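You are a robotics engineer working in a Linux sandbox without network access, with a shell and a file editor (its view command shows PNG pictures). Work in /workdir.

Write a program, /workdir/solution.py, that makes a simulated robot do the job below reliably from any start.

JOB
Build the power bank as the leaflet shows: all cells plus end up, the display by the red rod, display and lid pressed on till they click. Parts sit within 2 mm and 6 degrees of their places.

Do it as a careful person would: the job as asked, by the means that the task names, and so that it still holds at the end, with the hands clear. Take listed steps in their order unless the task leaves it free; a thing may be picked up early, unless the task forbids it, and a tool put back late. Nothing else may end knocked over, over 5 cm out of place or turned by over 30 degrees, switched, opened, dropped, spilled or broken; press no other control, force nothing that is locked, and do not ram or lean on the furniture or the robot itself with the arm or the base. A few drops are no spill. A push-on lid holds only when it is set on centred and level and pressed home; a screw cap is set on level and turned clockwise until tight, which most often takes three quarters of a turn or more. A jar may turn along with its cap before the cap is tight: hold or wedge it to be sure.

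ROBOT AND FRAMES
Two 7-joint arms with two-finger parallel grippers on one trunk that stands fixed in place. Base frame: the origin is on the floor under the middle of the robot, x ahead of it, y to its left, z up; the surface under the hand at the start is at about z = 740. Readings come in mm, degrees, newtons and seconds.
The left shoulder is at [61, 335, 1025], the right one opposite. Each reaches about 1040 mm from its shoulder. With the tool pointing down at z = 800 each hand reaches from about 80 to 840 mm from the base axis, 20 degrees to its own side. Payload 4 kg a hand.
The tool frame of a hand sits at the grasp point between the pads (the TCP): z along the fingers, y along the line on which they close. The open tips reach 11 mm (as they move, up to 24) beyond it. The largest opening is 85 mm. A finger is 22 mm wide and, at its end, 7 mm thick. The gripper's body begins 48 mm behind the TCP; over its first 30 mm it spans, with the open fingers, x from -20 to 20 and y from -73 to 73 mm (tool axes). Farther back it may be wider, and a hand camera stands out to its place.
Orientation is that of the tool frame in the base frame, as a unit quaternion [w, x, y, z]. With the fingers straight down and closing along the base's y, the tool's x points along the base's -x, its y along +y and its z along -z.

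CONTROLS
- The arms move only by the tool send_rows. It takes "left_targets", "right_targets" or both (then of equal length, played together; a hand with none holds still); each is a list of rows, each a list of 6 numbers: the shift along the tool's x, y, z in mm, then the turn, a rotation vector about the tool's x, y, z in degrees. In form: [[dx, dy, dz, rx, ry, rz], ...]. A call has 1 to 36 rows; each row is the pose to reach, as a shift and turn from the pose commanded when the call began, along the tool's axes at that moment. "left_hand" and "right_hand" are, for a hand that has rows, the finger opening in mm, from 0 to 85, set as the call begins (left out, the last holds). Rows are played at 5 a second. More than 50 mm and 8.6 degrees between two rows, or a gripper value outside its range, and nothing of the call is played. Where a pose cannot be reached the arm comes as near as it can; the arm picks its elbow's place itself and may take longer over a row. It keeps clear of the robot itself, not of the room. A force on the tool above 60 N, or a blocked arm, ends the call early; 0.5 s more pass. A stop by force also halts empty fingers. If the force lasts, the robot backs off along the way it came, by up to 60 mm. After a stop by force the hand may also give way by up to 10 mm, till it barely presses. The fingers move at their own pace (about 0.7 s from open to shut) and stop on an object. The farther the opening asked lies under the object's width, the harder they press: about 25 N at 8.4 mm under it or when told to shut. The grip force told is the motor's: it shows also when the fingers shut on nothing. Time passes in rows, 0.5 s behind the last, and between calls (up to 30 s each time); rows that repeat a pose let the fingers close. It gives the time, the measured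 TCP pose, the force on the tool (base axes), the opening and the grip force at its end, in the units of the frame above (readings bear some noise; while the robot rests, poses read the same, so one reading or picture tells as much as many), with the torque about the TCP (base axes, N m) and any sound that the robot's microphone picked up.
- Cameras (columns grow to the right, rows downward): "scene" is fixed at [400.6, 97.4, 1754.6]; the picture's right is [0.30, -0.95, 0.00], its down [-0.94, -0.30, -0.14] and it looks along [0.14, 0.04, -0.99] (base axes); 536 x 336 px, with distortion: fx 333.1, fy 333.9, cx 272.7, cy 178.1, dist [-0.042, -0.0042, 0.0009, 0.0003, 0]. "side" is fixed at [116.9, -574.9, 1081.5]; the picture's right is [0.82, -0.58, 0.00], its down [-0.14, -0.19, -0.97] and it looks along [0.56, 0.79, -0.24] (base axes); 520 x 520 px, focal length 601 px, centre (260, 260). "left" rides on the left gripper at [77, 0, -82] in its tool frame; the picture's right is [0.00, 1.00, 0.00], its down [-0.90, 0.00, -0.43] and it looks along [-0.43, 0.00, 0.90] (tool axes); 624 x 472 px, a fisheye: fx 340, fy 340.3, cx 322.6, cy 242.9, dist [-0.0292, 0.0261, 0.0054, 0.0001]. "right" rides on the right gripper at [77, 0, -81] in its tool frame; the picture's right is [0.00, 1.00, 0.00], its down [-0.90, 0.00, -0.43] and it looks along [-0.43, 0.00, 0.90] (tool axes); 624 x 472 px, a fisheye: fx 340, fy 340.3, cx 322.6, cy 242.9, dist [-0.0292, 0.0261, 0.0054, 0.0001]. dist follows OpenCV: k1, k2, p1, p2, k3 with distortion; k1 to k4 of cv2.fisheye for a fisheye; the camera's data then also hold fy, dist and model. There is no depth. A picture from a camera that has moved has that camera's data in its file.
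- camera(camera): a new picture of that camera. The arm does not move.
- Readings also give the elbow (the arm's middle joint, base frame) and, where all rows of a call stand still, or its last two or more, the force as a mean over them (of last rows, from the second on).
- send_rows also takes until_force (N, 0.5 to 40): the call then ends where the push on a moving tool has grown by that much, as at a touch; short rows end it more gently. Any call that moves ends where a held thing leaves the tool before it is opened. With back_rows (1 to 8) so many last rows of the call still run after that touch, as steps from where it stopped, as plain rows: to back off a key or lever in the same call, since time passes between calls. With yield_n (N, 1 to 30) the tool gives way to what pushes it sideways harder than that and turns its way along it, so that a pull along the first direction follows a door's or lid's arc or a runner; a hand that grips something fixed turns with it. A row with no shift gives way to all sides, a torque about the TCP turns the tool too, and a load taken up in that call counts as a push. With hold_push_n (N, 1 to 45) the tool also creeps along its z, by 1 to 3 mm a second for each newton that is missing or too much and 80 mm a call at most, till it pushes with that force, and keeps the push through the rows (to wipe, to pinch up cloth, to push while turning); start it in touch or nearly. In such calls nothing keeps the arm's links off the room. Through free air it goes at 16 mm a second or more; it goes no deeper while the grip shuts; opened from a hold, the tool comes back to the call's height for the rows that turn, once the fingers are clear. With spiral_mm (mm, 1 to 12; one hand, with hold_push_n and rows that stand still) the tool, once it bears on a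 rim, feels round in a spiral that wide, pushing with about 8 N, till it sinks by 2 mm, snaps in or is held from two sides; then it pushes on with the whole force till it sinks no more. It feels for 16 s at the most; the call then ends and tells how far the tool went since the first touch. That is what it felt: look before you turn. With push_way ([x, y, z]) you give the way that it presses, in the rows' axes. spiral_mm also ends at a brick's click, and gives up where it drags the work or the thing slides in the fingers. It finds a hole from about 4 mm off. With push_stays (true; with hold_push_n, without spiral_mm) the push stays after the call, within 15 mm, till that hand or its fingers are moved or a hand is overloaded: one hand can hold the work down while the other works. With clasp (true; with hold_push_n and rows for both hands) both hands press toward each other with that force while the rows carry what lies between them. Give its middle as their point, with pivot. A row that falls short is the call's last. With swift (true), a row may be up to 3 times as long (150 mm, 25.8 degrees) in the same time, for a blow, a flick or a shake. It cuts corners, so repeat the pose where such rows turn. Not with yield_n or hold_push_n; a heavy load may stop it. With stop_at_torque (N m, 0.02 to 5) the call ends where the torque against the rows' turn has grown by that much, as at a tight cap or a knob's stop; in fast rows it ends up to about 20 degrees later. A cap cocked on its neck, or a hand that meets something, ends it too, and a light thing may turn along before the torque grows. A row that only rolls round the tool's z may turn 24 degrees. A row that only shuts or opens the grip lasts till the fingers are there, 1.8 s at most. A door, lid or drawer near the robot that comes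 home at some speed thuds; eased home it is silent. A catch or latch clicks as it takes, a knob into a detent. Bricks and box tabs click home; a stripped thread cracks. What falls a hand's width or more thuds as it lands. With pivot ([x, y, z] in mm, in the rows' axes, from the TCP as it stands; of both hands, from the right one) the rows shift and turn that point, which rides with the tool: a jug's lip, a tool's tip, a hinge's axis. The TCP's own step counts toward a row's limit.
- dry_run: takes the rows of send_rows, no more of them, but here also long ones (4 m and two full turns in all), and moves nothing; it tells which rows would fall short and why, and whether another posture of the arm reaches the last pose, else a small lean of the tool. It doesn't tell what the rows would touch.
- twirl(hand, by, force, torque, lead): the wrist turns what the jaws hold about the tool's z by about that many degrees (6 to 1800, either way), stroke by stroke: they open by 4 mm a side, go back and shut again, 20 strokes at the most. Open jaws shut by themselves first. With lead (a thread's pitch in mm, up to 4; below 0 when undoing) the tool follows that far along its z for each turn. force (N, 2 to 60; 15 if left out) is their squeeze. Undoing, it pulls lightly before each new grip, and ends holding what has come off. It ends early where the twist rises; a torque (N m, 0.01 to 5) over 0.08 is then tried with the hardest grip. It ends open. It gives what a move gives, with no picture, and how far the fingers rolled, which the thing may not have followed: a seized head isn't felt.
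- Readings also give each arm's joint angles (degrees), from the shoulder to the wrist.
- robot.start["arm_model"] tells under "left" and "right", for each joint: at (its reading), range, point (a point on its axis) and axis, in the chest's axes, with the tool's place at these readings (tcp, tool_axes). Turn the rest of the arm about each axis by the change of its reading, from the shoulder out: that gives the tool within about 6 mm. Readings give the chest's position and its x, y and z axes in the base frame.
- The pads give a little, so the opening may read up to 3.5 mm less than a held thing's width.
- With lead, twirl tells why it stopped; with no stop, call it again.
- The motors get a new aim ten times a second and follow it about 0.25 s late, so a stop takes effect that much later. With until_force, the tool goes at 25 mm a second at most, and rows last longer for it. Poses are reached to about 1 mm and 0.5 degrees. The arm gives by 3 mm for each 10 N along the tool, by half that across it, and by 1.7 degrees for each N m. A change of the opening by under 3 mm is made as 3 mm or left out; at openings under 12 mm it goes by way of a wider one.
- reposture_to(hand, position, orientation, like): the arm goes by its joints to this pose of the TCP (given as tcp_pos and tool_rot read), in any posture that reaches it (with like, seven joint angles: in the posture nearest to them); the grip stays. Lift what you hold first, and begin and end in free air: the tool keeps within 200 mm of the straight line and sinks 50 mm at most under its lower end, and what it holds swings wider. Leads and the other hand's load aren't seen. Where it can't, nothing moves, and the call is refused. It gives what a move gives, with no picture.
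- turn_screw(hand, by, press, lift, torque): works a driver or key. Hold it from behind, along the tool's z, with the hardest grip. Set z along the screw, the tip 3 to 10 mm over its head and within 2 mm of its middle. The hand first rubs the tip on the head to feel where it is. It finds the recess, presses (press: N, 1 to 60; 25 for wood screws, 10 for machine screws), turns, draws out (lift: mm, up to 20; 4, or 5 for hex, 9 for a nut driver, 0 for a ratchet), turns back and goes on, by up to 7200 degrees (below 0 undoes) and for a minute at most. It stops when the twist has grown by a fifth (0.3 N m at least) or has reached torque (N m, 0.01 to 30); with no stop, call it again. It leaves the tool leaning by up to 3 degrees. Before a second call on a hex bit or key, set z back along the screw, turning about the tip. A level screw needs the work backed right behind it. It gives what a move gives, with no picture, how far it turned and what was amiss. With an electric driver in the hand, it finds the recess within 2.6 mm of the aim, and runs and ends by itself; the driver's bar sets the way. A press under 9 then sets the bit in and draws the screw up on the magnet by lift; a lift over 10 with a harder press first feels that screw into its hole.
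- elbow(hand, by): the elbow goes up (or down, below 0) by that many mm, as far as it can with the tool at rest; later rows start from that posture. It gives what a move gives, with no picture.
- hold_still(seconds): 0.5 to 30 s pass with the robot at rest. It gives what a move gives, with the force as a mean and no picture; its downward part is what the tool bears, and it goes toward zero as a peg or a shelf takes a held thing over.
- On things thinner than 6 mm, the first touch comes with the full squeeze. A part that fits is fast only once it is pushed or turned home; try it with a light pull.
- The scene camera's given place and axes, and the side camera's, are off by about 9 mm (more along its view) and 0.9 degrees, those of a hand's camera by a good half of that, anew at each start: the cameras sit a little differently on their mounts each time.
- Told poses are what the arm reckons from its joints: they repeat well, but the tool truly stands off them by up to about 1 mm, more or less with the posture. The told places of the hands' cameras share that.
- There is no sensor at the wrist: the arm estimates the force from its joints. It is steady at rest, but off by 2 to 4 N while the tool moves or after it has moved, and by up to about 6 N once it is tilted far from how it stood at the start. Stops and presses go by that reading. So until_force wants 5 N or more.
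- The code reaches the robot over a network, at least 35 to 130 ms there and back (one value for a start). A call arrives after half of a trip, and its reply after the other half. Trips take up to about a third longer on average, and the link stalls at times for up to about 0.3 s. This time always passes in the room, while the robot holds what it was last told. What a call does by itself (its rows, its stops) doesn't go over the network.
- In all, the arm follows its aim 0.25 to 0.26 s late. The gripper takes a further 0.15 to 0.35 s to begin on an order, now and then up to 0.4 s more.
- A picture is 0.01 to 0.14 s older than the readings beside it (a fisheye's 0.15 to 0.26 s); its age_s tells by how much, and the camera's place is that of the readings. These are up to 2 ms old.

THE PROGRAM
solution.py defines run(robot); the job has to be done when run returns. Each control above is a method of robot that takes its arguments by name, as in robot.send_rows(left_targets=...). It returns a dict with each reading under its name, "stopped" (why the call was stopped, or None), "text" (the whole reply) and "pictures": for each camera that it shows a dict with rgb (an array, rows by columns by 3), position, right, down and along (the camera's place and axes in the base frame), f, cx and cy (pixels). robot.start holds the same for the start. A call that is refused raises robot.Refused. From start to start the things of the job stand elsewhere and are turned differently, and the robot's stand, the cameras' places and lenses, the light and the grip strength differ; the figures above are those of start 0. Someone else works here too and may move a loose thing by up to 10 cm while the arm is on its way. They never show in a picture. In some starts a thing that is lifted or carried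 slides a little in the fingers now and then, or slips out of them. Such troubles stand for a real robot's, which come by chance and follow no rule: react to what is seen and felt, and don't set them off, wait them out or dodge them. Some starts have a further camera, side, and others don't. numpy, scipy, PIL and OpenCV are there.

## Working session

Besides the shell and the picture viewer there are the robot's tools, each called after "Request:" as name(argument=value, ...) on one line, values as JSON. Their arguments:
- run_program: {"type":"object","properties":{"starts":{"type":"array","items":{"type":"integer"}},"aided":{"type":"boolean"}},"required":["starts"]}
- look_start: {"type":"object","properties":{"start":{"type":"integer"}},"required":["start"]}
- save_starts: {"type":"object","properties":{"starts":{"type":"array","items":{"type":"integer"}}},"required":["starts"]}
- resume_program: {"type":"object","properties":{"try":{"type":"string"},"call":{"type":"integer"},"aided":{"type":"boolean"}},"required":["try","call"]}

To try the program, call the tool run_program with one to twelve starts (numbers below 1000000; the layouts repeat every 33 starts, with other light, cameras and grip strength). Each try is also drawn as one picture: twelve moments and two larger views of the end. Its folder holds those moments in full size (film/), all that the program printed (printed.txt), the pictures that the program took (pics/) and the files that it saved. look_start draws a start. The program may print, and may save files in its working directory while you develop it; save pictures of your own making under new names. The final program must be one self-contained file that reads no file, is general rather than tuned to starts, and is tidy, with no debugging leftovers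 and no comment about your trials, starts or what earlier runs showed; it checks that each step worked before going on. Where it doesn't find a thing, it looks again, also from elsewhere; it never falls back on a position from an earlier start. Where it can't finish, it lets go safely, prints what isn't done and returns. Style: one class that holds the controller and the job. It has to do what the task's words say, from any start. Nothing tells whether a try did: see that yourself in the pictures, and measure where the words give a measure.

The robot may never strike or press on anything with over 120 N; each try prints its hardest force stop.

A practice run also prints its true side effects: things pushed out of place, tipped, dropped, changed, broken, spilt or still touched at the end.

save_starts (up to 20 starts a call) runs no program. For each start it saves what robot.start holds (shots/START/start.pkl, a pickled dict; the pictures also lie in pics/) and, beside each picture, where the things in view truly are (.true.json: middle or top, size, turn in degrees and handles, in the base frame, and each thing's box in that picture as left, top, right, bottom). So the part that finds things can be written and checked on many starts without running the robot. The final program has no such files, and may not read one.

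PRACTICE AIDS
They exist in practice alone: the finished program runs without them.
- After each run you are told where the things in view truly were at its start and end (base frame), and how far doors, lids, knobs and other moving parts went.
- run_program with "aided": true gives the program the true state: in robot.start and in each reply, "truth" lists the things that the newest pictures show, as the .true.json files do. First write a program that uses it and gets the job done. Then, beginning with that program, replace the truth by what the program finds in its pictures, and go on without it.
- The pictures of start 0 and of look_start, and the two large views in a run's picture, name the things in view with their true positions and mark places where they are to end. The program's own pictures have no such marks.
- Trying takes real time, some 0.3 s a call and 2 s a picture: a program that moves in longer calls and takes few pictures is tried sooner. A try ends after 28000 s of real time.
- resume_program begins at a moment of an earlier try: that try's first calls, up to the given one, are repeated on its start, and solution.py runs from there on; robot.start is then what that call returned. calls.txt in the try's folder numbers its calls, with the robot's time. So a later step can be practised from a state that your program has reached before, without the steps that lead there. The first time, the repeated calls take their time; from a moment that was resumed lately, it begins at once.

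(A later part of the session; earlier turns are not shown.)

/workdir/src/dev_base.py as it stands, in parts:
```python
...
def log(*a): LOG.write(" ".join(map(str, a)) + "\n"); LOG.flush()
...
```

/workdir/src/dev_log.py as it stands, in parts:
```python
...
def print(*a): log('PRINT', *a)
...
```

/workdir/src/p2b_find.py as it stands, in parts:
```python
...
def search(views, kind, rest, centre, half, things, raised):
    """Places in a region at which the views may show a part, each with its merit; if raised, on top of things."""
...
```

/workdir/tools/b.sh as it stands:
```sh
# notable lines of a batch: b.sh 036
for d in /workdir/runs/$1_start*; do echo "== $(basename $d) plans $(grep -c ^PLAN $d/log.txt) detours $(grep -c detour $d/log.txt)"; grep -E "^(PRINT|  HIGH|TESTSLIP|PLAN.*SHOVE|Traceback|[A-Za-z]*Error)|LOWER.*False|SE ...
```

Request:
run_program(starts=[432,435,438,441,444,447,450,453], aided=true)

```text
start 432: the program ran to its end; ended at 2017 s after 1184 calls; force stops 0; side effects: none; picture: runs/041_start432/film.png
truly, at the start (base frame, mm): green spring board middle [680.0, -85.0, 755.0], turned -90.0 degrees; tall grey cell holder middle [640.0, 345.0, 755.0], turned -90.0 degrees; purple cell middle [440.0, -71.0, 772.0], turned 81.0 degrees; purple cell middle [510.0, -85.0, 778.0], turned -90.0 degrees; purple cell middle [510.0, -140.0, 778.0], turned -90.0 degrees; purple cell middle [568.0, -1.0, 778.0], turned 71.0 degrees; purple cell middle [565.0, -85.0, 778.0], turned -90.0 degrees; purple cell middle [565.0, -140.0, 778.0], turned -90.0 degrees; white cell holder middle [586.0, 433.0, 752.0], turned 92.0 degrees; blue control board middle [623.0, -85.0, 760.0], turned -90.0 degrees; orange button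 middle [750.0, -192.0, 751.0], turned 34.0 degrees; aluminium sleeve middle [698.0, 280.0, 790.0], turned 106.0 degrees; charge display middle [733.0, -115.0, 750.0], turned -90.0 degrees; black port lid middle [493.0, 450.0, 750.0], turned 130.0 degrees; black end cap middle [570.0, 130.0, 795.0], turned -90.0 degrees; green job board middle [625.0, 130.0, 759.0], turned -90.0 degrees
truly, at the end (base frame, mm): green spring board middle [570.0, 130.0, 763.0], turned -90.0 degrees; tall grey cell holder middle [571.0, 131.0, 771.0], turned 90.0 degrees; purple cell middle [571.0, 162.0, 798.0], turned -129.0 degrees; purple cell middle [571.0, 79.0, 798.0], turned 34.0 degrees; purple cell middle [571.0, 182.0, 798.0], turned 60.0 degrees; purple cell middle [571.0, 100.0, 798.0], turned -145.0 degrees; purple cell middle [571.0, 120.0, 798.0], turned 119.0 degrees; purple cell middle [571.0, 141.0, 798.0], turned 122.0 degrees; white cell holder middle [571.0, 130.0, 827.0], turned 90.0 degrees; blue control board middle [570.0, 130.0, 839.0], turned -90.0 degrees; orange button middle [570.0, 118.0, 844.0], turned -163.0 degrees; aluminium sleeve middle [570.0, 130.0, 801.0], turned 90.0 degrees; charge display middle [570.0, 88.0, 842.0], turned -89.0 degrees; black port lid middle [571.0, 130.0, 845.0], turned -90.0 degrees; white usb lead middle [487.0, 603.0, 742.0]; white wide usb plug middle [466.0, 698.0, 744.0], turned 0.0 degrees

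start 435: the program ran to its end; ended at 1699 s after 965 calls; force stops 0; side effects: none; picture: runs/041_start435/film.png
truly, at the start (base frame, mm): green spring board middle [680.0, -85.0, 755.0], turned -90.0 degrees; tall grey cell holder middle [719.0, 274.0, 755.0], turned 45.0 degrees; purple cell middle [519.0, -9.0, 778.0], turned 46.0 degrees; purple cell middle [519.0, -118.0, 778.0], turned -67.0 degrees; purple cell middle [424.0, -201.0, 772.0], turned 88.0 degrees; purple cell middle [565.0, -30.0, 778.0], turned -90.0 degrees; purple cell middle [565.0, -85.0, 778.0], turned -90.0 degrees; purple cell middle [565.0, -140.0, 778.0], turned -90.0 degrees; white cell holder middle [580.0, 345.0, 752.0], turned -90.0 degrees; blue control board middle [613.0, 38.0, 753.0], turned 93.0 degrees; orange button middle [751.0, 99.0, 751.0], turned 64.0 degrees; aluminium sleeve middle [761.0, 391.0, 790.0], turned 17.0 degrees; charge display middle [733.0, -115.0, 750.0], turned -90.0 degrees; black port lid middle [474.0, 354.0, 750.0], turned 24.0 degrees; black end cap middle [570.0, 130.0, 795.0], turned -90.0 degrees; green job board middle [625.0, 130.0, 759.0], turned -90.0 degrees
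truly, at the end (base frame, mm): green spring board middle [570.0, 130.0, 763.0], turned -90.0 degrees; tall grey cell holder middle [570.0, 131.0, 771.0], turned 90.0 degrees; purple cell middle [570.0, 141.0, 798.0], turned -167.0 degrees; purple cell middle [570.0, 120.0, 798.0], turned 83.0 degrees; purple cell middle [571.0, 79.0, 798.0], turned -154.0 degrees; purple cell middle [570.0, 100.0, 798.0], turned 60.0 degrees; purple cell middle [571.0, 182.0, 798.0], turned 58.0 degrees; purple cell middle [570.0, 162.0, 798.0], turned 60.0 degrees; white cell holder middle [570.0, 131.0, 827.0], turned -90.0 degrees; blue control board middle [628.0, 99.0, 752.0], turned 104.0 degrees; orange button middle [751.0, 99.0, 751.0], turned 64.0 degrees; aluminium sleeve middle [761.0, 391.0, 790.0], turned 17.0 degrees; charge display middle [733.0, -115.0, 750.0], turned -90.0 degrees; black port lid middle [474.0, 354.0, 750.0], turned 24.0 degrees; white usb lead middle [487.0, 603.0, 742.0]; white wide usb plug middle [466.0, 698.0, 744.0], turned 0.0 degrees

start 438: the program ran to its end; ended at 1666 s after 974 calls; force stops 0; side effects: none; picture: runs/041_start438/film.png
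truly, at the start (base frame, mm): green spring board middle [730.0, -35.0, 755.0], turned -90.0 degrees; tall grey cell holder middle [693.0, 281.0, 755.0], turned -102.0 degrees; purple cell middle [576.0, 73.0, 778.0], turned 142.0 degrees; purple cell middle [560.0, -35.0, 778.0], turned -90.0 degrees; purple cell middle [567.0, -116.0, 778.0], turned -97.0 degrees; purple cell middle [615.0, 20.0, 778.0], turned -90.0 degrees; purple cell middle [615.0, -35.0, 778.0], turned -90.0 degrees; purple cell middle [615.0, -90.0, 778.0], turned -90.0 degrees; white cell holder middle [630.0, 395.0, 752.0], turned -90.0 degrees; blue control board middle [659.0, -171.0, 751.0], turned -16.0 degrees; orange button middle [680.0, 120.0, 751.0], turned 23.0 degrees; aluminium sleeve middle [732.0, 439.0, 790.0], turned 28.0 degrees; charge display middle [783.0, -65.0, 750.0], turned -90.0 degrees; black port lid middle [527.0, 444.0, 750.0], turned -74.0 degrees; black end cap middle [620.0, 180.0, 795.0], turned -90.0 degrees; green job board middle [675.0, 180.0, 759.0], turned -90.0 degrees
truly, at the end (base frame, mm): green spring board middle [620.0, 180.0, 763.0], turned 90.0 degrees; tall grey cell holder middle [620.0, 180.0, 772.0], turned 90.0 degrees; purple cell middle [621.0, 211.0, 798.0], turned -143.0 degrees; purple cell middle [620.0, 232.0, 798.0], turned 119.0 degrees; purple cell middle [621.0, 128.0, 798.0], turned -64.0 degrees; purple cell middle [621.0, 191.0, 798.0], turned 60.0 degrees; purple cell middle [621.0, 170.0, 798.0], turned 60.0 degrees; purple cell middle [621.0, 148.0, 798.0], turned 60.0 degrees; white cell holder middle [721.0, 269.0, 752.0], turned -90.0 degrees; blue control board middle [659.0, -172.0, 751.0], turned -16.0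 degrees; aluminium sleeve middle [732.0, 439.0, 790.0], turned 28.0 degrees; charge display middle [783.0, -65.0, 750.0], turned -90.0 degrees; black port lid middle [527.0, 444.0, 750.0], turned -74.0 degrees; white usb lead middle [537.0, 653.0, 742.0]; black end cap middle [620.0, 180.0, 795.0], turned -90.0 degrees

start 441: the program ran to its end; ended at 1150 s after 569 calls; force stops 0; side effects: none; picture: runs/041_start441/film.png
truly, at the start (base frame, mm): green spring board middle [730.0, -35.0, 755.0], turned -90.0 degrees; tall grey cell holder middle [697.0, 436.0, 755.0], turned 66.0 degrees; purple cell middle [490.0, 56.0, 772.0], turned 75.0 degrees; purple cell middle [581.0, -10.0, 778.0], turned -36.0 degrees; purple cell middle [530.0, -66.0, 778.0], turned 80.0 degrees; purple cell middle [615.0, 20.0, 778.0], turned -90.0 degrees; purple cell middle [615.0, -35.0, 778.0], turned -90.0 degrees; purple cell middle [615.0, -90.0, 778.0], turned -90.0 degrees; white cell holder middle [630.0, 395.0, 752.0], turned -90.0 degrees; blue control board middle [688.0, 150.0, 753.0], turned -95.0 degrees; orange button middle [716.0, 167.0, 751.0], turned -130.0 degrees; aluminium sleeve middle [776.0, 337.0, 790.0], turned 94.0 degrees; charge display middle [783.0, -65.0, 750.0], turned -90.0 degrees; black port lid middle [582.0, 495.0, 750.0], turned 93.0 degrees; black end cap middle [620.0, 180.0, 795.0], turned -90.0 degrees; green job board middle [675.0, 180.0, 759.0], turned -90.0 degrees
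truly, at the end (base frame, mm): green spring board middle [621.0, 179.0, 763.0], turned -90.0 degrees; tall grey cell holder middle [713.0, 288.0, 800.0], turned -176.0 degrees; purple cell middle [490.0, 56.0, 772.0], turned 75.0 degrees; purple cell middle [581.0, -10.0, 778.0], turned -36.0 degrees; purple cell middle [530.0, -66.0, 778.0], turned 80.0 degrees; purple cell middle [615.0, 20.0, 778.0], turned -90.0 degrees; purple cell middle [615.0, -35.0, 778.0], turned -90.0 degrees; purple cell middle [615.0, -90.0, 778.0], turned -90.0 degrees; white cell holder middle [630.0, 395.0, 752.0], turned -90.0 degrees; blue control board middle [688.0, 150.0, 753.0], turned -95.0 degrees; orange button middle [716.0, 167.0, 751.0], turned -130.0 degrees; aluminium sleeve middle [776.0, 337.0, 790.0], turned 94.0 degrees; charge display middle [783.0, -65.0, 750.0], turned -90.0 degrees; black port lid middle [582.0, 495.0, 750.0], turned 93.0 degrees; white usb lead middle [537.0, 653.0, 742.0]; black end cap middle [620.0, 180.0, 795.0], turned -90.0 degrees

start 444: the program ran to its end; ended at 1790 s after 988 calls; force stops 0; side effects: none; picture: runs/041_start444/film.png
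truly, at the start (base frame, mm): green spring board middle [680.0, -135.0, 755.0], turned -90.0 degrees; tall grey cell holder middle [640.0, 295.0, 755.0], turned -90.0 degrees; purple cell middle [456.0, -99.0, 772.0], turned -106.0 degrees; purple cell middle [510.0, -135.0, 778.0], turned -90.0 degrees; purple cell middle [528.0, -201.0, 778.0], turned 105.0 degrees; purple cell middle [565.0, -80.0, 778.0], turned -90.0 degrees; purple cell middle [565.0, -135.0, 778.0], turned -90.0 degrees; purple cell middle [565.0, -190.0, 778.0], turned -90.0 degrees; white cell holder middle [580.0, 295.0, 752.0], turned -90.0 degrees; blue control board middle [674.0, 72.0, 753.0], turned -100.0 degrees; orange button middle [686.0, -39.0, 751.0], turned 42.0 degrees; aluminium sleeve middle [767.0, 366.0, 790.0], turned -48.0 degrees; charge display middle [752.0, -171.0, 750.0], turned 8.0 degrees; black port lid middle [518.0, 362.0, 750.0], turned -76.0 degrees; black end cap middle [570.0, 80.0, 795.0], turned -90.0 degrees; green job board middle [625.0, 80.0, 759.0], turned -90.0 degrees
truly, at the end (base frame, mm): green spring board middle [570.0, 81.0, 763.0], turned 90.0 degrees; tall grey cell holder middle [570.0, 81.0, 771.0], turned -90.0 degrees; purple cell middle [569.0, 92.0, 798.0], turned 118.0 degrees; purple cell middle [570.0, 29.0, 798.0], turned -102.0 degrees; purple cell middle [570.0, 112.0, 798.0], turned 179.0 degrees; purple cell middle [570.0, 71.0, 798.0], turned 78.0 degrees; purple cell middle [570.0, 133.0, 798.0], turned 60.0 degrees; purple cell middle [570.0, 50.0, 798.0], turned 60.0 degrees; white cell holder middle [570.0, 81.0, 827.0], turned -90.0 degrees; blue control board middle [570.0, 81.0, 839.0], turned -90.0 degrees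; orange button middle [570.0, 69.0, 844.0], turned -147.0 degrees; aluminium sleeve middle [907.0, 364.0, 784.0], turned 6.0 degrees; charge display middle [570.0, 39.0, 842.0], turned -90.0 degrees; black port lid middle [518.0, 362.0, 750.0], turned -76.0 degrees; white usb lead middle [487.0, 553.0, 742.0]; white wide usb plug middle [466.0, 648.0, 744.0], turned 0.0 degrees

start 447: the program ran to its end; ended at 2055 s after 1130 calls; force stops 0; side effects: none; picture: runs/041_start447/film.png
truly, at the start (base frame, mm): green spring board middle [680.0, 15.0, 755.0], turned -90.0 degrees; tall grey cell holder middle [640.0, 445.0, 755.0], turned -90.0 degrees; purple cell middle [455.0, 85.0, 772.0], turned 159.0 degrees; purple cell middle [510.0, 15.0, 778.0], turned -90.0 degrees; purple cell middle [509.0, -103.0, 778.0], turned 148.0 degrees; purple cell middle [565.0, 70.0, 778.0], turned -90.0 degrees; purple cell middle [565.0, 15.0, 778.0], turned -90.0 degrees; purple cell middle [565.0, -40.0, 778.0], turned -90.0 degrees; white cell holder middle [700.0, 313.0, 752.0], turned -168.0 degrees; blue control board middle [790.0, -68.0, 752.0], turned -147.0 degrees; orange button middle [617.0, 189.0, 751.0], turned 71.0 degrees; aluminium sleeve middle [762.0, 517.0, 790.0], turned -150.0 degrees; charge display middle [736.0, -47.0, 750.0], turned 92.0 degrees; black port lid middle [536.0, 476.0, 750.0], turned -116.0 degrees; black end cap middle [570.0, 230.0, 795.0], turned -90.0 degrees; green job board middle [625.0, 230.0, 759.0], turned -90.0 degrees
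truly, at the end (base frame, mm): green spring board middle [570.0, 230.0, 763.0], turned -90.0 degrees; tall grey cell holder middle [570.0, 230.0, 771.0], turned -90.0 degrees; purple cell middle [571.0, 220.0, 798.0], turned 7.0 degrees; purple cell middle [571.0, 282.0, 798.0], turned -15.0 degrees; purple cell middle [570.0, 262.0, 798.0], turned -62.0 degrees; purple cell middle [571.0, 200.0, 798.0], turned 92.0 degrees; purple cell middle [571.0, 179.0, 798.0], turned 13.0 degrees; purple cell middle [571.0, 241.0, 798.0], turned 60.0 degrees; white cell holder middle [570.0, 230.0, 827.0], turned -90.0 degrees; blue control board middle [570.0, 230.0, 839.0], turned -90.0 degrees; orange button middle [617.0, 189.0, 751.0], turned 71.0 degrees; aluminium sleeve middle [762.0, 517.0, 790.0], turned -150.0 degrees; charge display middle [633.0, 171.0, 750.0], turned -39.0 degrees; black port lid middle [536.0, 476.0, 750.0], turned -116.0 degrees; black end cap middle [570.0, 230.0, 795.0], turned -90.0 degrees; white usb lead middle [487.0, 703.0, 742.0]

start 450: the program ran to its end; ended at 1448 s after 803 calls; force stops 0; side effects: none; picture: runs/041_start450/film.png
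truly, at the start (base frame, mm): green spring board middle [680.0, -85.0, 755.0], turned -90.0 degrees; tall grey cell holder middle [640.0, 345.0, 755.0], turned -90.0 degrees; purple cell middle [413.0, 121.0, 772.0], turned -101.0 degrees; purple cell middle [510.0, -85.0, 778.0], turned -90.0 degrees; purple cell middle [479.0, -175.0, 778.0], turned 66.0 degrees; purple cell middle [565.0, -30.0, 778.0], turned -90.0 degrees; purple cell middle [565.0, -85.0, 778.0], turned -90.0 degrees; purple cell middle [565.0, -140.0, 778.0], turned -90.0 degrees; white cell holder middle [758.0, 258.0, 752.0], turned 87.0 degrees; blue control board middle [670.0, 76.0, 753.0], turned 114.0 degrees; orange button middle [680.0, 165.0, 751.0], turned 69.0 degrees; aluminium sleeve middle [733.0, 432.0, 790.0], turned 144.0 degrees; charge display middle [720.0, -142.0, 750.0], turned 15.0 degrees; black port lid middle [514.0, 386.0, 750.0], turned -43.0 degrees; black end cap middle [570.0, 130.0, 795.0], turned -90.0 degrees; green job board middle [625.0, 130.0, 759.0], turned -90.0 degrees
truly, at the end (base frame, mm): green spring board middle [570.0, 130.0, 763.0], turned 90.0 degrees; tall grey cell holder middle [570.0, 130.0, 771.0], turned -90.0 degrees; purple cell middle [569.0, 140.0, 798.0], turned -15.0 degrees; purple cell middle [570.0, 119.0, 798.0], turned -150.0 degrees; purple cell middle [570.0, 99.0, 798.0], turned -102.0 degrees; purple cell middle [570.0, 182.0, 798.0], turned 60.0 degrees; purple cell middle [570.0, 161.0, 798.0], turned 60.0 degrees; purple cell middle [570.0, 78.0, 798.0], turned -134.0 degrees; white cell holder middle [570.0, 130.0, 827.0], turned -90.0 degrees; blue control board middle [570.0, 131.0, 839.0], turned -90.0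 degrees; orange button middle [570.0, 119.0, 844.0], turned -146.0 degrees; aluminium sleeve middle [570.0, 130.0, 801.0], turned 90.0 degrees; charge display middle [570.0, 89.0, 842.0], turned -90.0 degrees; black port lid middle [570.0, 130.0, 843.0], turned -90.0 degrees; white usb lead middle [487.0, 603.0, 742.0]; white wide usb plug middle [466.0, 698.0, 744.0], turned 0.0 degrees

start 453: the program ran to its end; ended at 2095 s after 1204 calls; force stops 0; side effects: none; picture: runs/041_start453/film.png
truly, at the start (base frame, mm): green spring board middle [730.0, -85.0, 755.0], turned -90.0 degrees; tall grey cell holder middle [703.0, 301.0, 755.0], turned 81.0 degrees; purple cell middle [521.0, -9.0, 778.0], turned 113.0 degrees; purple cell middle [536.0, -59.0, 778.0], turned 136.0 degrees; purple cell middle [572.0, -163.0, 778.0], turned -33.0 degrees; purple cell middle [615.0, -30.0, 778.0], turned -90.0 degrees; purple cell middle [615.0, -85.0, 778.0], turned -90.0 degrees; purple cell middle [615.0, -140.0, 778.0], turned -90.0 degrees; white cell holder middle [630.0, 345.0, 752.0], turned -90.0 degrees; blue control board middle [670.0, -53.0, 760.0], turned 95.0 degrees; orange button middle [793.0, 11.0, 751.0], turned -98.0 degrees; aluminium sleeve middle [760.0, 345.0, 790.0], turned -90.0 degrees; charge display middle [817.0, -119.0, 750.0], turned -10.0 degrees; black port lid middle [561.0, 339.0, 750.0], turned -102.0 degrees; black end cap middle [620.0, 130.0, 795.0], turned -90.0 degrees; green job board middle [675.0, 130.0, 759.0], turned -90.0 degrees
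truly, at the end (base frame, mm): green spring board middle [620.0, 130.0, 763.0], turned -90.0 degrees; tall grey cell holder middle [621.0, 130.0, 771.0], turned -90.0 degrees; purple cell middle [621.0, 161.0, 798.0], turned -96.0 degrees; purple cell middle [621.0, 140.0, 798.0], turned -74.0 degrees; purple cell middle [621.0, 98.0, 798.0], turned 102.0 degrees; purple cell middle [621.0, 78.0, 798.0], turned 168.0 degrees; purple cell middle [620.0, 182.0, 798.0], turned 60.0 degrees; purple cell middle [621.0, 120.0, 798.0], turned 96.0 degrees; white cell holder middle [621.0, 130.0, 827.0], turned -90.0 degrees; blue control board middle [621.0, 130.0, 839.0], turned -90.0 degrees; orange button middle [621.0, 118.0, 844.0], turned 80.0 degrees; aluminium sleeve middle [620.0, 130.0, 801.0], turned 90.0 degrees; charge display middle [621.0, 88.0, 842.0], turned -90.0 degrees; black port lid middle [620.0, 130.0, 843.0], turned -89.0 degrees; white usb lead middle [537.0, 603.0, 742.0]; white wide usb plug middle [516.0, 698.0, 744.0], turned 0.0 degrees
```

```bash
cd /workdir/runs; for d in 041_start*; do echo "== $d"; grep -E "^(PRINT|TESTSLIP|PLAN.*SHOVE|Traceback|[A-Za-z]*Error)|LOWER.*False|SEATED.*False|FELT.*False|UNSEEN|REVIEW.*False|SHORT" $d/log.txt | grep -v "was let fall" | sed -E 's/np.float64//;s/array//;s/ +/ /g;s/PRINT //' | awk '/Not fitted/{if(n++)next} {print}' | cut -c1-120 | uniq -c | sed -E 's/^ +1 //'; done
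```

```text
== 041_start432
TESTSLIP spring board call 79 [-1. 55.] z70 [(([-3., 57., -9.]), -1.0, 0)]
TESTSLIP grey holder call 147 [-221. 68.] z50 [(([-219., 70., -1.]), 0.0, 0)]
TESTSLIP cell call 217 [ 13. -37.] z70 [(([ 48., -77., -1.]), 182.0, 90)]
TESTSLIP cell call 290 [-31. -54.] z42 [(([-32., -55., 22.]), 136.0, 0)]
TESTSLIP cell call 386 [ 10. -55.] z60 [(([ 9., -54., 22.]), 134.0, 0)]
TESTSLIP cell call 456 [ 31. -55.] z81 [(([ 47., -78., -2.]), 182.0, 90)]
 HAND cell [0. 0. 0. 0. 0. 0.] UNSEEN
TESTSLIP white holder call 689 [-128. 39.] z36 [(([-169., 34., -4.]), 181.0, 0)]
TESTSLIP control board call 759 [118. 54.] z19 [(([200., 53., 4.]), 0.0, 0)]
 LOWER control board ((1.0),) False
 LOWER control board ((-1.0),) False
 LOWER control board ((1.0),) False
Setback: the control board does not go into its seat
TESTSLIP display call 935 [101. 79.] z18 [(([136., 99., -7.]), 1.0, 0)]
TESTSLIP button call 1007 [273. 158.] z15 [(([308., 173., -6.]), 138.0, 0)]
TESTSLIP lid call 1104 [-257. -71.] z14 [(([-298., -76., -6.]), 227.0, 0)]
== 041_start435
TESTSLIP spring board call 79 [-0. 55.] z37 [(([-2., 59., -8.]), 4.0, 4)]
TESTSLIP grey holder call 149 [-0. 55.] z48 [(([-0., 59., 1.]), 1.0, 14)]
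TESTSLIP cell call 219 [ 59. -53.] z30 [(([113., -51., 21.]), 148.0, 0)]
TESTSLIP cell call 318 [-11. -55.] z24 [(([ 12., -54., 21.]), 208.0, 0)]
TESTSLIP cell call 414 [ 190. -103.] z19 [(([ 221., -156., -8.]), 173.0, 90)]
TESTSLIP cell call 533 [-19. 78.] z18 [(([-60., 90., 21.]), 146.0, 0)]
TESTSLIP white holder call 604 [-161. 20.] z19 [(([-197., 15., -5.]), 0.0, 0)]
TESTSLIP control board call 675 [64. 49.] z115 [(([31., 58., -5.]), 194.0, 176)]
      3 Setback: the fingers missed the control board
Not fitted: control board
== 041_start438
TESTSLIP spring board call 78 [79. 69.] z28 [(([105., 82., -8.]), -2.0, 0)]
Setback: the spring board slipped out of the fingers
 REVIEW grey holder False [-100.98 72.67 -10.64 168.06 0.04 -0.02] sc 0.85 st 0.06
Setback: the grey holder slipped out of the fingers
TESTSLIP cell call 268 [ 5. -55.] z52 [(([ 39., -58., 21.]), 58.0, 0)]
 SEATED cell False
TESTSLIP cell call 395 [181. -53.] z30 [(([215., -4., 21.]), 0.0, 0)]
 SEATED cell False
TESTSLIP white holder call 624 [-64. 35.] z103 [(([-124., 65., -5.]), -2.0, 180)]
 LOWER white holder ((1.0),) False
 LOWER white holder ((-1.0),) False
 LOWER white holder ((1.0),) False
Setback: the white holder does not go into its seat
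 LOWER white holder ((1.0),) False
 LOWER white holder ((-1.0),) False
 LOWER white holder ((1.0),) False
Setback: the white holder does not go into its seat
 LOWER white holder ((1.0),) False
 LOWER white holder ((-1.0),) False
 LOWER white holder ((1.0),) False
Setback: the white holder does not go into its seat
Not fitted: white holder
== 041_start441
TESTSLIP grey holder call 104 [-46. 63.] z109 [(([-108., 93., 44.]), -86.0, 42)]
      3 Setback: there is no way to take the grey holder
Not fitted: grey holder
== 041_start444
TESTSLIP spring board call 77 [-1. 55.] z64 [(([25., 63., -9.]), 0.0, 0)]
Setback: the left arm was stopped on its way
TESTSLIP grey holder call 184 [-39. 58.] z54 [(([-93., 62., -1.]), -1.0, 0)]
TESTSLIP cell call 280 [-31. -55.] z55 [(([-31., -56., 22.]), 132.0, 0)]
TESTSLIP cell call 350 [ 88. -26.] z30 [(([129., -16., 21.]), 18.0, 0)]
TESTSLIP cell call 445 [ 70. -56.] z24 [(([ 70., -57., -1.]), 94.0, 90)]
TESTSLIP cell call 563 [32. 59.] z18 [(([-21., 70., 22.]), -87.0, 0)]
TESTSLIP button call 711 [35. 60.] z43 [(([53., 70., -6.]), 228.0, 0)]
TESTSLIP sleeve call 779 [-233. 166.] z60 [(([-313., 234., 3.]), 46.0, 93)]
SHORT clock: 1473.4
Setback: the left arm fell short
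Setback: there is no way to take the sleeve
 REVIEW sleeve False [156.31 209.88 4.06 0.14 -0.01 90.07] sc 0.40 st 0.02
Setback: there is no way to take the sleeve
Not fitted: sleeve
== 041_start447
 REVIEW grey holder False [-214.69 69.91 -10.36 -0.01 -0.09 -0.05] sc 0.91 st 0.05
TESTSLIP cell call 220 [ 10. -55.] z80 [(([ 11., -54., 22.]), 22.0, 0)]
TESTSLIP cell call 290 [ 99. -28.] z30 [(([124., -15., 22.]), 32.0, 0)]
TESTSLIP cell call 361 [129. -32.] z31 [(([186., -56., -1.]), 20.0, 90)]
TESTSLIP white holder call 480 [-42. 92.] z18 [(([-74., 121., -4.]), -69.0, 0)]
TESTSLIP control board call 550 [252. 219.] z65 [(([294., 222., -4.]), -50.0, 5)]
TESTSLIP display call 655 [47. 51.] z41 [(([58., 64., -6.]), 51.0, 0)]
      3 Setback: there is no way to take the display
Not fitted: display
== 041_start450
TESTSLIP spring board call 79 [ 0. 55.] z38 [(([ 0., 59., -7.]), 0.0, 5)]
TESTSLIP cell call 199 [ -4. -125.] z18 [(([ 8., -151., 16.]), 0.0, 0)]
TESTSLIP cell call 270 [ 71. -41.] z31 [(([114., 6., -1.]), -9.0, 90)]
TESTSLIP cell call 340 [173. -75.] z84 [(([206., -80., 22.]), 198.0, 0)]
TESTSLIP cell call 483 [-93. 84.] z17 [(([-136., 90., 22.]), 166.0, 0)]
TESTSLIP display call 606 [222. 127.] z18 [(([262., 147., -6.]), 103.0, 0)]
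TESTSLIP lid call 731 [-172. -53.] z14 [(([-201., -54., -6.]), 36.0, 0)]
== 041_start453
TESTSLIP spring board call 78 [78. 73.] z35 [(([118., 87., -7.]), -2.0, 0)]
TESTSLIP grey holder call 170 [ 0. 55.] z69 [(([-0., 56., -2.]), 0.0, 0)]
TESTSLIP cell call 266 [ 44. -35.] z78 [(([ 56., -72., -2.]), -48.0, 90)]
TESTSLIP cell call 363 [125. -37.] z30 [(([170., -24., 21.]), 37.0, 0)]
TESTSLIP white holder call 510 [-20. 51.] z84 [(([-67., 44., -5.]), 0.0, 0)]
TESTSLIP display call 640 [ 36. -44.] z73 [(([ 40., -43., -7.]), -1.0, 0)]
TESTSLIP button call 835 [38. 69.] z40 [(([ 60., 102., -5.]), 148.0, 96)]
 HAND button [0. 0. 0. 0. 0. 0.] UNSEEN
Setback: the fingers missed the button
TESTSLIP sleeve call 1057 [ 0. 55.] z69 [(([ 1., 55., 33.]), 1.0, 0)]
TESTSLIP lid call 1128 [-129. -54.] z14 [(([-178., -57., -7.]), -11.0, 0)]
```

```bash
cd /workdir/runs; tail -32 041_start432/log.txt | sed -E 's/ +/ /g' | cut -c1-190 | grep -v "fit lid"; echo; awk '/^PLAN 13/{f=1} f' 041_start450/log.txt | tail -12 | sed -E 's/ +/ /g' | cut -c1-190; grep -n "stopped on its way" -B6 041_start444/log.txt | sed -E 's/ +/ /g' | cut -c1-260
```

```text
 REVIEW lid True [-298.53 -75.84 -10.53 -133.13 -0.01 0. ] sc 0.79 st 0.01
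 mv l call 1138 t 1971 [-298.83 -75.87 32.82 46.85] e [-0.24 -0.2 -0.11] 9 F [0.4, 0.8, 0.8] o 43.1 load None
 view 258 t 1972
 mv l call 1141 t 1974 [-298.93 -75.47 17.62 46.85] e [-0.01 -0.54 0.18] 9 F [1.0, -0.7, 1.5] o 43.1 load None
 mv l call 1142 t 1975 [-298.73 -75.47 18.22 46.85] e [ 0.12 -0.4 -0.42] F [1.3, -0.6, -0.2] o 29.3 load None
 mv l call 1143 t 1976 [-298.73 -75.47 18.22 46.85] e [ 0.12 -0.4 -0.42] F [1.3, -0.6, -0.3] o 29.3 load None
 view 259 t 1978
 T lid [-298.93 -75.17 -4.98] 226.0 0
 HAND lid [-0.38 -0.03 -0.4 0.08 -0.04 -0.48] 
 view 260 t 1990
 T lid [ 0.05 -43.01 106.02] 0.0 0
 HAND lid [ 0.06 0.03 -0.02 0.05 -0.02 0.06] 
 fit jig sc 0.92 n 51 pose [ 0.25 -0.02 0.03 0.04 0. 0. ] d [ 0.25 -0.02 0.03 0. 0. 0.04]
 fit sleeve sc 0.77 n 348 pose [ 0.23 0.41 -0.25 -0.35 0.09 -0.19] d [-0.01 0.43 -0.28 -0.19 0.09 -0.38]
 mv l call 1152 t 1995 [ 0.83 0.29 112.82 -179.97] e [-0.24 -0.47 -1.41] 6 STOP F [0.0, -0.8, 2.6] o 29.3 load [ 0.52 0.24 83.66 -0.39 0.19 0.05]
 LOWER lid (np.float64(-1.0),) True
 mv l call 1153 t 1996 [ 0.63 0.39 113.82 -179.97] e [0.2 0.1 0.2] F [0.3, -0.6, 1.5] o 29.3 load [ 0.32 0.34 84.66 -0.39 0.19 0.05]
 mv l call 1154 t 1997 [ 0.53 0.39 113.82 -179.97] e [0.3 0.1 0.2] F [0.3, -0.4, 1.6] o 39.1 load None
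 mv l call 1156 t 2000 [ -0.07 1.29 164.02 -179.97] e [0.55 1.1 0.15] F [1.4, -1.8, 0.9] o 39.1 load None
 mv l call 1158 t 2006 [ -7.07 0.58 134.52 0.03] e [-0.07 -0.58 -0.3 ] F [1.1, -0.6, -1.0] o 0.0 load None
 mv l call 1159 t 2008 [ -6.77 0.08 119.72 0.03] e [ 0.23 -0.08 0.5 ] 9 F [-0.7, -0.1, 0.7] o 0.0 load None
 mv l call 1160 t 2012 [ -6.47 1.18 117.02 0.11] e [ 0.53 -1.18 -29.8 ] 22 STOP F [-1.5, -0.3, 2.8] o 0.0 snap load None
 mv l call 1161 t 2013 [ -6.77 0.18 166.22 0.03] e [-0.3 1. 0.79] F [0.0, -1.0, -1.5] o 0.0 load None
 FELT lid True

 fit jig sc 0.81 n 55 pose [ 0.22 -0.32 -0.03 0.09 -0. -0. ] d [ 0.22 -0.32 -0.03 -0. -0. 0.09]
 fit sleeve sc 0.76 n 354 pose [ 0.38 -0.26 -0.55 0.08 0.04 -0.27] d [ 0.16 0.06 -0.52 -0.26 0.04 -0.01]
 mv l call 779 t 1427 [ -0.52 0.66 110.59 -179.84] e [ 0.51 0.54 -0.73] 6 F [-3.0, 0.6, 2.3] o 28.8 load [ 0.04 0.6 82.68 -0. -0.24 -0.13]
 LOWER lid (np.float64(-1.0),) True
 mv l call 780 t 1428 [ -0.42 0.16 111.79 -179.84] e [-0.1 -0.5 0. ] F [-1.6, 0.0, -0.8] o 28.8 load [ 0.14 0.1 83.88 -0. -0.24 -0.13]
 mv l call 781 t 1429 [ -0.42 0.16 111.89 -179.84] e [-0.08 -0.4 -0.1 ] F [-1.6, 0.0, -0.6] o 38.4 load None
 mv l call 783 t 1431 [ -1.32 0.26 161.59 -179.84] e [ 0.71 -0.21 0.1 ] F [-2.2, 1.2, 1.4] o 38.4 load None
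 mv l call 785 t 1438 [ -6.82 0.06 133.79 0.16] e [ 0.18 -0.06 0.42] F [-0.2, -0.7, -0.2] o 0.0 load None
 mv l call 786 t 1439 [ -6.92 0.16 119.29 0.16] e [ 0.08 -0.16 0.92] 9 F [-2.2, -1.3, -0.1] o 0.0 load None
 mv l call 787 t 1444 [ -6.72 1.56 115.19 0.16] e [ 0.28 -1.56 -27.98] 22 STOP F [-0.1, 0.4, 3.0] o 0.0 snap load None
 mv l call 788 t 1445 [ -7.22 -0.34 164.59 -0.01] e [-0.51 1.9 0.59] F [-0.9, -1.7, -0.6] o 0.0 load None
 FELT lid True
136- REVIEW spring board True [ 23.82 62.86 -10.74 0.1 0.11 0.02] sc 0.71 st 0.00
137- mv l call 110 t 224 [ 23.15 62.86 28.75 179.85] e [0.71 0.01 0.06] 9 F [-0.3, -0.5, -0.2] o 26.8 load None
138- view 31 t 225
139- fit spring board sc 0.67 n 454 pose [ 23.69 63.45 -10.73 0.03 0.05 -0.01] d [-0.13 0.59 0.01 -0.03 -0.06 -0.08]
140- mv l call 113 t 227 [ 24.05 62.96 15.85 179.85] e [-0.19 0.11 -0.3 ] 9 F [-0.7, 1.0, -0.1] o 26.8 load None
141- mv l call 114 t 229 [ 24.15 62.66 18.55 179.93] e [-0.28 -0.19 -3. ] STOP stopped in row 2 (left hand): the held thing left the tool; the commanded pose is now the measured one F [-0.8, 0.3, -0.8] o 10.4 load None
142:PRINT Setback: the left arm was stopped on its way
```

View /workdir/runs/041_start432/film.png

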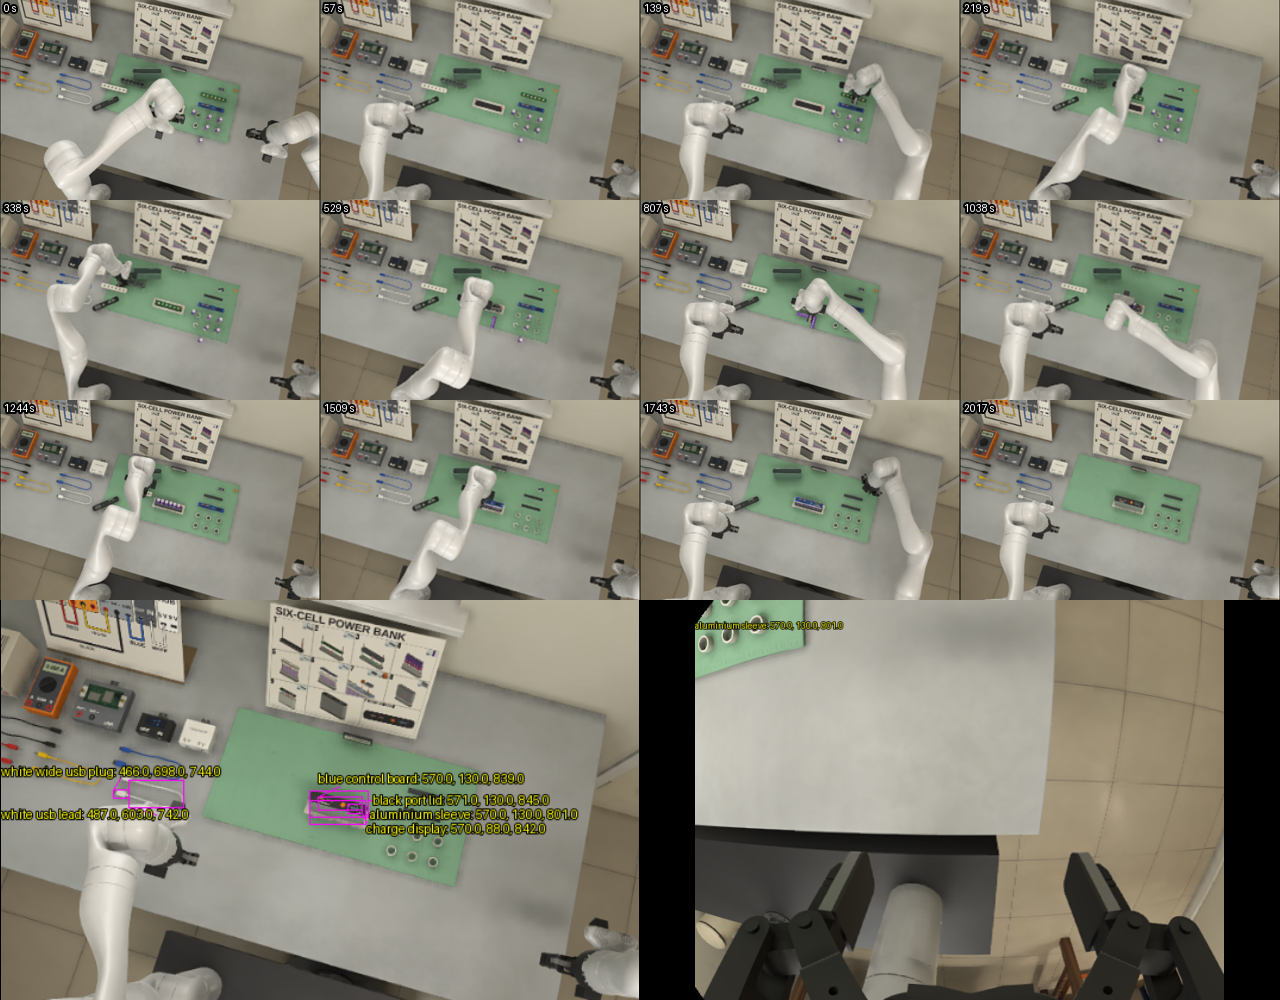

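```bash
cd /workdir/runs; cat > /tmp/pr.py <<'E'
import re,glob,sys
def nums(s): return [float(x) for x in re.findall(r'-?\d+\.?\d*',s)]
for d in sorted(g for p in sys.argv[1:] for g in glob.glob(p+'_start*')):
    L=open(d+'/log.txt').read().splitlines();out=[];cur=None
    for i,l in enumerate(L):
        if l.startswith('PLAN'): cur=l.split()[2]
        if cur in('lid','display') and l.startswith('  mv'):
            if re.search(r'\] (22|24) ',l): out.append(f"{cur[0]}{nums(l.split('[')[1])[2]:.1f}{'*' if 'snap' in l else ''}")
            elif re.search(r'\] [68] ',l) and 'load [' in l and nums(l.split('load [')[1])[2]>70: p=nums(l.split('load [')[1]);out.append(f"({p[0]:.1f},{p[1]:.1f},{p[2]:.1f}{'S' if 'STOP' in l else ''}{'*' if 'snap' in l else ''})")
    if out: print(d[9:],*out)
E
python3 /tmp/pr.py 039 040 041; ls 041_start432; tail -3 041_start432/calls.txt | cut -c1-200
```

```text
363 (42.7,0.0,82.7) d113.1* (-0.1,-0.0,83.1) l115.3*
364 (42.4,0.8,82.9) d113.1* (-0.2,0.1,82.9) l115.2*
365 (41.9,0.1,81.0) d113.4* (0.0,0.5,83.8) l115.8*
366 (42.3,1.2,83.2) d113.3* (-0.0,-0.8,83.1) l115.3*
369 (41.7,-0.2,82.8) d113.4* (0.1,0.2,83.7) l115.5*
370 (42.5,0.4,82.8) d113.4* (0.0,0.8,83.3) l116.7 l115.5*
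371 (41.8,0.1,82.3) d113.4* (0.3,0.8,83.2) l115.7*
372 (43.0,-0.4,82.3) d112.8* (1.2,0.2,82.5) l114.8*
373 (42.1,-0.1,82.6) d113.3* (0.2,0.3,83.4) l115.5*
375 (41.9,0.3,82.8) d113.1* (0.9,0.3,82.8) l115.0*
376 (41.8,-0.2,82.7) d113.4* (0.2,0.2,83.2) l115.2*
400 (42.4,-0.5,80.5) d113.7* (0.3,0.3,83.1) l115.5*
418 (42.7,0.5,82.7) d113.5* (0.7,0.4,83.0) l115.4*
420 (42.5,0.7,82.5) d113.5* (0.7,0.5,82.7) l116.5 l115.2*
422 (41.8,0.2,82.3) d113.2* (0.5,0.5,83.0) l115.2*
423 (42.9,0.2,81.1) d113.6* (0.3,0.9,83.1) l115.6*
424 (42.6,-0.1,82.8) d113.5* (0.8,0.7,83.3) l115.5*
425 (42.4,1.2,82.9) d113.3* (0.2,0.3,83.4) l115.5*
426 (42.1,-0.4,82.8) d113.4* (0.2,0.7,83.7) l115.3*
427 (42.0,-0.4,82.6) d113.7* (0.3,0.1,83.4) l115.5*
428 (42.5,0.2,82.8) d113.9* (-0.6,1.1,83.9) l116.7 l116.5 l115.5*
432 (42.8,0.3,83.0S) d113.5* (0.5,0.2,83.7S) l117.0*
444 (41.5,-0.3,82.4) d113.5*
450 (41.2,0.2,82.5) d112.9* (0.0,0.6,82.7) l115.2*
453 (42.3,0.8,82.7S) d113.1* (0.2,0.2,82.9) l115.0*
calls.txt
film
film.png
log.txt
pics
printed.txt
solution.py
v00.pkl
v01.pkl
v02.pkl
v03.pkl
v04.pkl
v05.pkl
v06.pkl
v07.pkl
v08.pkl
v09.pkl
v10.pkl
v100.pkl
v101.pkl
v102.pkl
v103.pkl
v104.pkl
v105.pkl
v106.pkl
v107.pkl
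v108.pkl
v109.pkl
v11.pkl
v110.pkl
v111.pkl
v112.pkl
v113.pkl
v114.pkl
v115.pkl
v116.pkl
v117.pkl
v118.pkl
v119.pkl
v12.pkl
v120.pkl
v121.pkl
v122.pkl
v123.pkl
v124.pkl
v125.pkl
v126.pkl
v127.pkl
v128.pkl
v129.pkl
v13.pkl
v130.pkl
v131.pkl
v132.pkl
v133.pkl
v134.pkl
v135.pkl
v136.pkl
v137.pkl
v138.pkl
v139.pkl
v14.pkl
v140.pkl
v141.pkl
v142.pkl
v143.pkl
v144.pkl
v145.pkl
v146.pkl
v147.pkl
v148.pkl
v149.pkl
v15.pkl
v150.pkl
v151.pkl
v152.pkl
v153.pkl
v154.pkl
v155.pkl
v156.pkl
v157.pkl
v158.pkl
v159.pkl
v16.pkl
v160.pkl
v161.pkl
v162.pkl
v163.pkl
v164.pkl
v165.pkl
v166.pkl
v167.pkl
v168.pkl
v169.pkl
v17.pkl
v170.pkl
v171.pkl
v172.pkl
v173.pkl
v174.pkl
v175.pkl
v176.pkl
v177.pkl
v178.pkl
v179.pkl
v18.pkl
v180.pkl
v181.pkl
v182.pkl
v183.pkl
v184.pkl
v185.pkl
v186.pkl
v187.pkl
v188.pkl
v189.pkl
v19.pkl
v190.pkl
v191.pkl
v192.pkl
v193.pkl
v194.pkl
v195.pkl
v196.pkl
v197.pkl
v198.pkl
v199.pkl
v20.pkl
v200.pkl
v201.pkl
v202.pkl
v203.pkl
v204.pkl
v205.pkl
v206.pkl
v207.pkl
v208.pkl
v209.pkl
v21.pkl
v210.pkl
v211.pkl
v212.pkl
v213.pkl
v214.pkl
v215.pkl
v216.pkl
v217.pkl
v218.pkl
v219.pkl
v22.pkl
v220.pkl
v221.pkl
v222.pkl
v223.pkl
v224.pkl
v225.pkl
v226.pkl
v227.pkl
v228.pkl
v229.pkl
v23.pkl
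v230.pkl
v231.pkl
v232.pkl
v233.pkl
v234.pkl
v235.pkl
v236.pkl
v237.pkl
v238.pkl
v239.pkl
v24.pkl
v240.pkl
v241.pkl
v242.pkl
v243.pkl
v244.pkl
v245.pkl
v246.pkl
v247.pkl
v248.pkl
v249.pkl
v25.pkl
v250.pkl
v251.pkl
v252.pkl
v253.pkl
v254.pkl
v255.pkl
v256.pkl
v257.pkl
v258.pkl
v259.pkl
v26.pkl
v260.pkl
v27.pkl
v28.pkl
v29.pkl
v30.pkl
v31.pkl
v32.pkl
v33.pkl
v34.pkl
v35.pkl
v36.pkl
v37.pkl
v38.pkl
v39.pkl
v40.pkl
v41.pkl
v42.pkl
v43.pkl
v44.pkl
v45.pkl
v46.pkl
v47.pkl
v48.pkl
v49.pkl
v50.pkl
v51.pkl
v52.pkl
v53.pkl
v54.pkl
v55.pkl
v56.pkl
v57.pkl
v58.pkl
v59.pkl
v60.pkl
v61.pkl
v62.pkl
v63.pkl
v64.pkl
v65.pkl
v66.pkl
v67.pkl
v68.pkl
v69.pkl
v70.pkl
v71.pkl
v72.pkl
v73.pkl
v74.pkl
v75.pkl
v76.pkl
v77.pkl
v78.pkl
v79.pkl
v80.pkl
v81.pkl
v82.pkl
v83.pkl
v84.pkl
v85.pkl
v86.pkl
v87.pkl
v88.pkl
v89.pkl
v90.pkl
v91.pkl
v92.pkl
v93.pkl
v94.pkl
v95.pkl
v96.pkl
v97.pkl
v98.pkl
v99.pkl
1182 2012.0 s send_rows
1183 2013.2 s send_rows
1184 2016.8 s send_rows
```

```bash
cd /workdir; cat src/dev_r.py src/dev_hook.py; grep CAL runs/041_start432/log.txt; sed -n '1168,1184p' runs/041_start432/calls.txt; grep -E "PLAN 11|PLAN 12" -A60 runs/041_start432/log.txt | grep -E "button|sleeve" | grep -E "T |SEATED|fit button|fit sleeve" | tail -12 | cut -c1-160
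```

```text
class Res(Dev):
    def setup(s, origins, hand):
        for h, o in origins.items(): s.rebase(h, frame(o[:3], o[3]))
        for h, m in MOUNTS.items(): s.arms[h].mount = MOUNT @ from_row(np.array(m))
        s.hand = hand
_cr = cell_reversed
LIE = [True]
def cell_reversed(views, pose, blockers):
    r = _cr(views, pose, blockers)
    if abs(pose[2, 2]) < .5 and LIE[0]:
        return _cr(views, pose @ frame((0, 0, 65), roll=180), blockers)
    if pose[2, 2] < -.5 or (r and pose[2, 2] > .5 and HOOK.stood): LIE[0] = False
    return r
class HOOK(Dev):
    stood = False
    def set_down(s, goal, moved):
        super().set_down(goal, moved); HOOK.stood |= moved.kind is CELL and moved.rest.upright
    def first_look(s):
        super().first_look()
        p = [p for p in s.loose if p.kind is SPRING_BOARD][0]
        plan = s.plan_direct(p, without(s.loose, p))
        if plan and s.take(plan): s.attempt(s.free_hand)
def run(robot):
    try: HOOK(Tap(robot)).build()
    except Exception:
        import traceback; log(traceback.format_exc()); _print(traceback.format_exc().splitlines()[-1][:150])
CAL left [570.01 131.03 755.98 -90.03   0.     0.  ] [ 1.17 -1.6  -5.65  0.09  0.53  0.17]
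CAL right [571.04 130.4  757.39 -90.02   0.     0.  ] [-0.58  1.6  -1.4  -0.34  0.17 -0.  ]
1168 1979.0 s send_rows
1169 1984.4 s send_rows
1170 1988.4 s send_rows
1171 1989.5 s hold_still
1172 1989.7 s camera
1173 1991.5 s send_rows
1174 1994.7 s send_rows
1175 1995.7 s send_rows
1176 1997.3 s send_rows
1177 1998.5 s send_rows
1178 1999.5 s send_rows
1179 2005.4 s send_rows
1180 2006.4 s send_rows
1181 2007.5 s send_rows
1182 2012.0 s send_rows
1183 2013.2 s send_rows
1184 2016.8 s send_rows
    fit sleeve sc 0.48 n 494 pose [-0.66 54.26 97.77  0.17  0.15 -0.1 ] d [-0.42 -0.54  4.53 -0.26  0.1   0.02]
    fit sleeve sc 0.47 n 496 pose [-0.67 54.26 97.51  0.17  0.18 -0.1 ] d [-0.43 -0.53  6.78 -0.26  0.12  0.02]
    fit sleeve sc 0.29 n 536 pose [-1.08 54.44 90.52  0.61  0.75 -0.46] d [-0.84 -0.36  2.28 -0.62  0.7   0.47]
    fit sleeve sc 0.30 n 536 pose [-0.62 54.82 87.33  0.86  0.09 -0.2 ] d [-0.37  0.01  1.59 -0.36  0.04  0.71]
    fit sleeve sc 0.28 n 557 pose [-0.66 54.36 83.08  0.35  0.13 -0.16] d [-0.42 -0.46 -0.16 -0.32  0.07  0.2 ]
    fit sleeve sc 0.26 n 558 pose [-0.62 54.39 80.61  0.37  0.07 -0.14] d [-0.37 -0.43 -0.12 -0.31  0.02  0.23]
      T sleeve [ 0.03 -0.01 45.02] 180.0 0
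    fit sleeve sc 0.68 n 543 pose [-0.16  0.25 -0.49 -0.34  0.17 -0.16] d [-0.1   0.21 -0.3  -0.17  0.17 -0.29]
    fit sleeve sc 0.68 n 544 pose [-0.23  0.26 -0.06 -0.33  0.21 -0.16] d [-0.17  0.22 -2.87 -0.17  0.22 -0.28]
    fit sleeve sc 0.64 n 546 pose [-0.28  0.3   0.49 -0.3   0.23 -0.14] d [-0.22  0.26 -5.32 -0.16  0.23 -0.25]
    fit sleeve sc 0.45 n 552 pose [-0.07  0.19  8.03 -0.36  0.36  0.32] d [-0.    0.15 -0.78  0.31  0.36 -0.31]
  SEATED sleeve True
```

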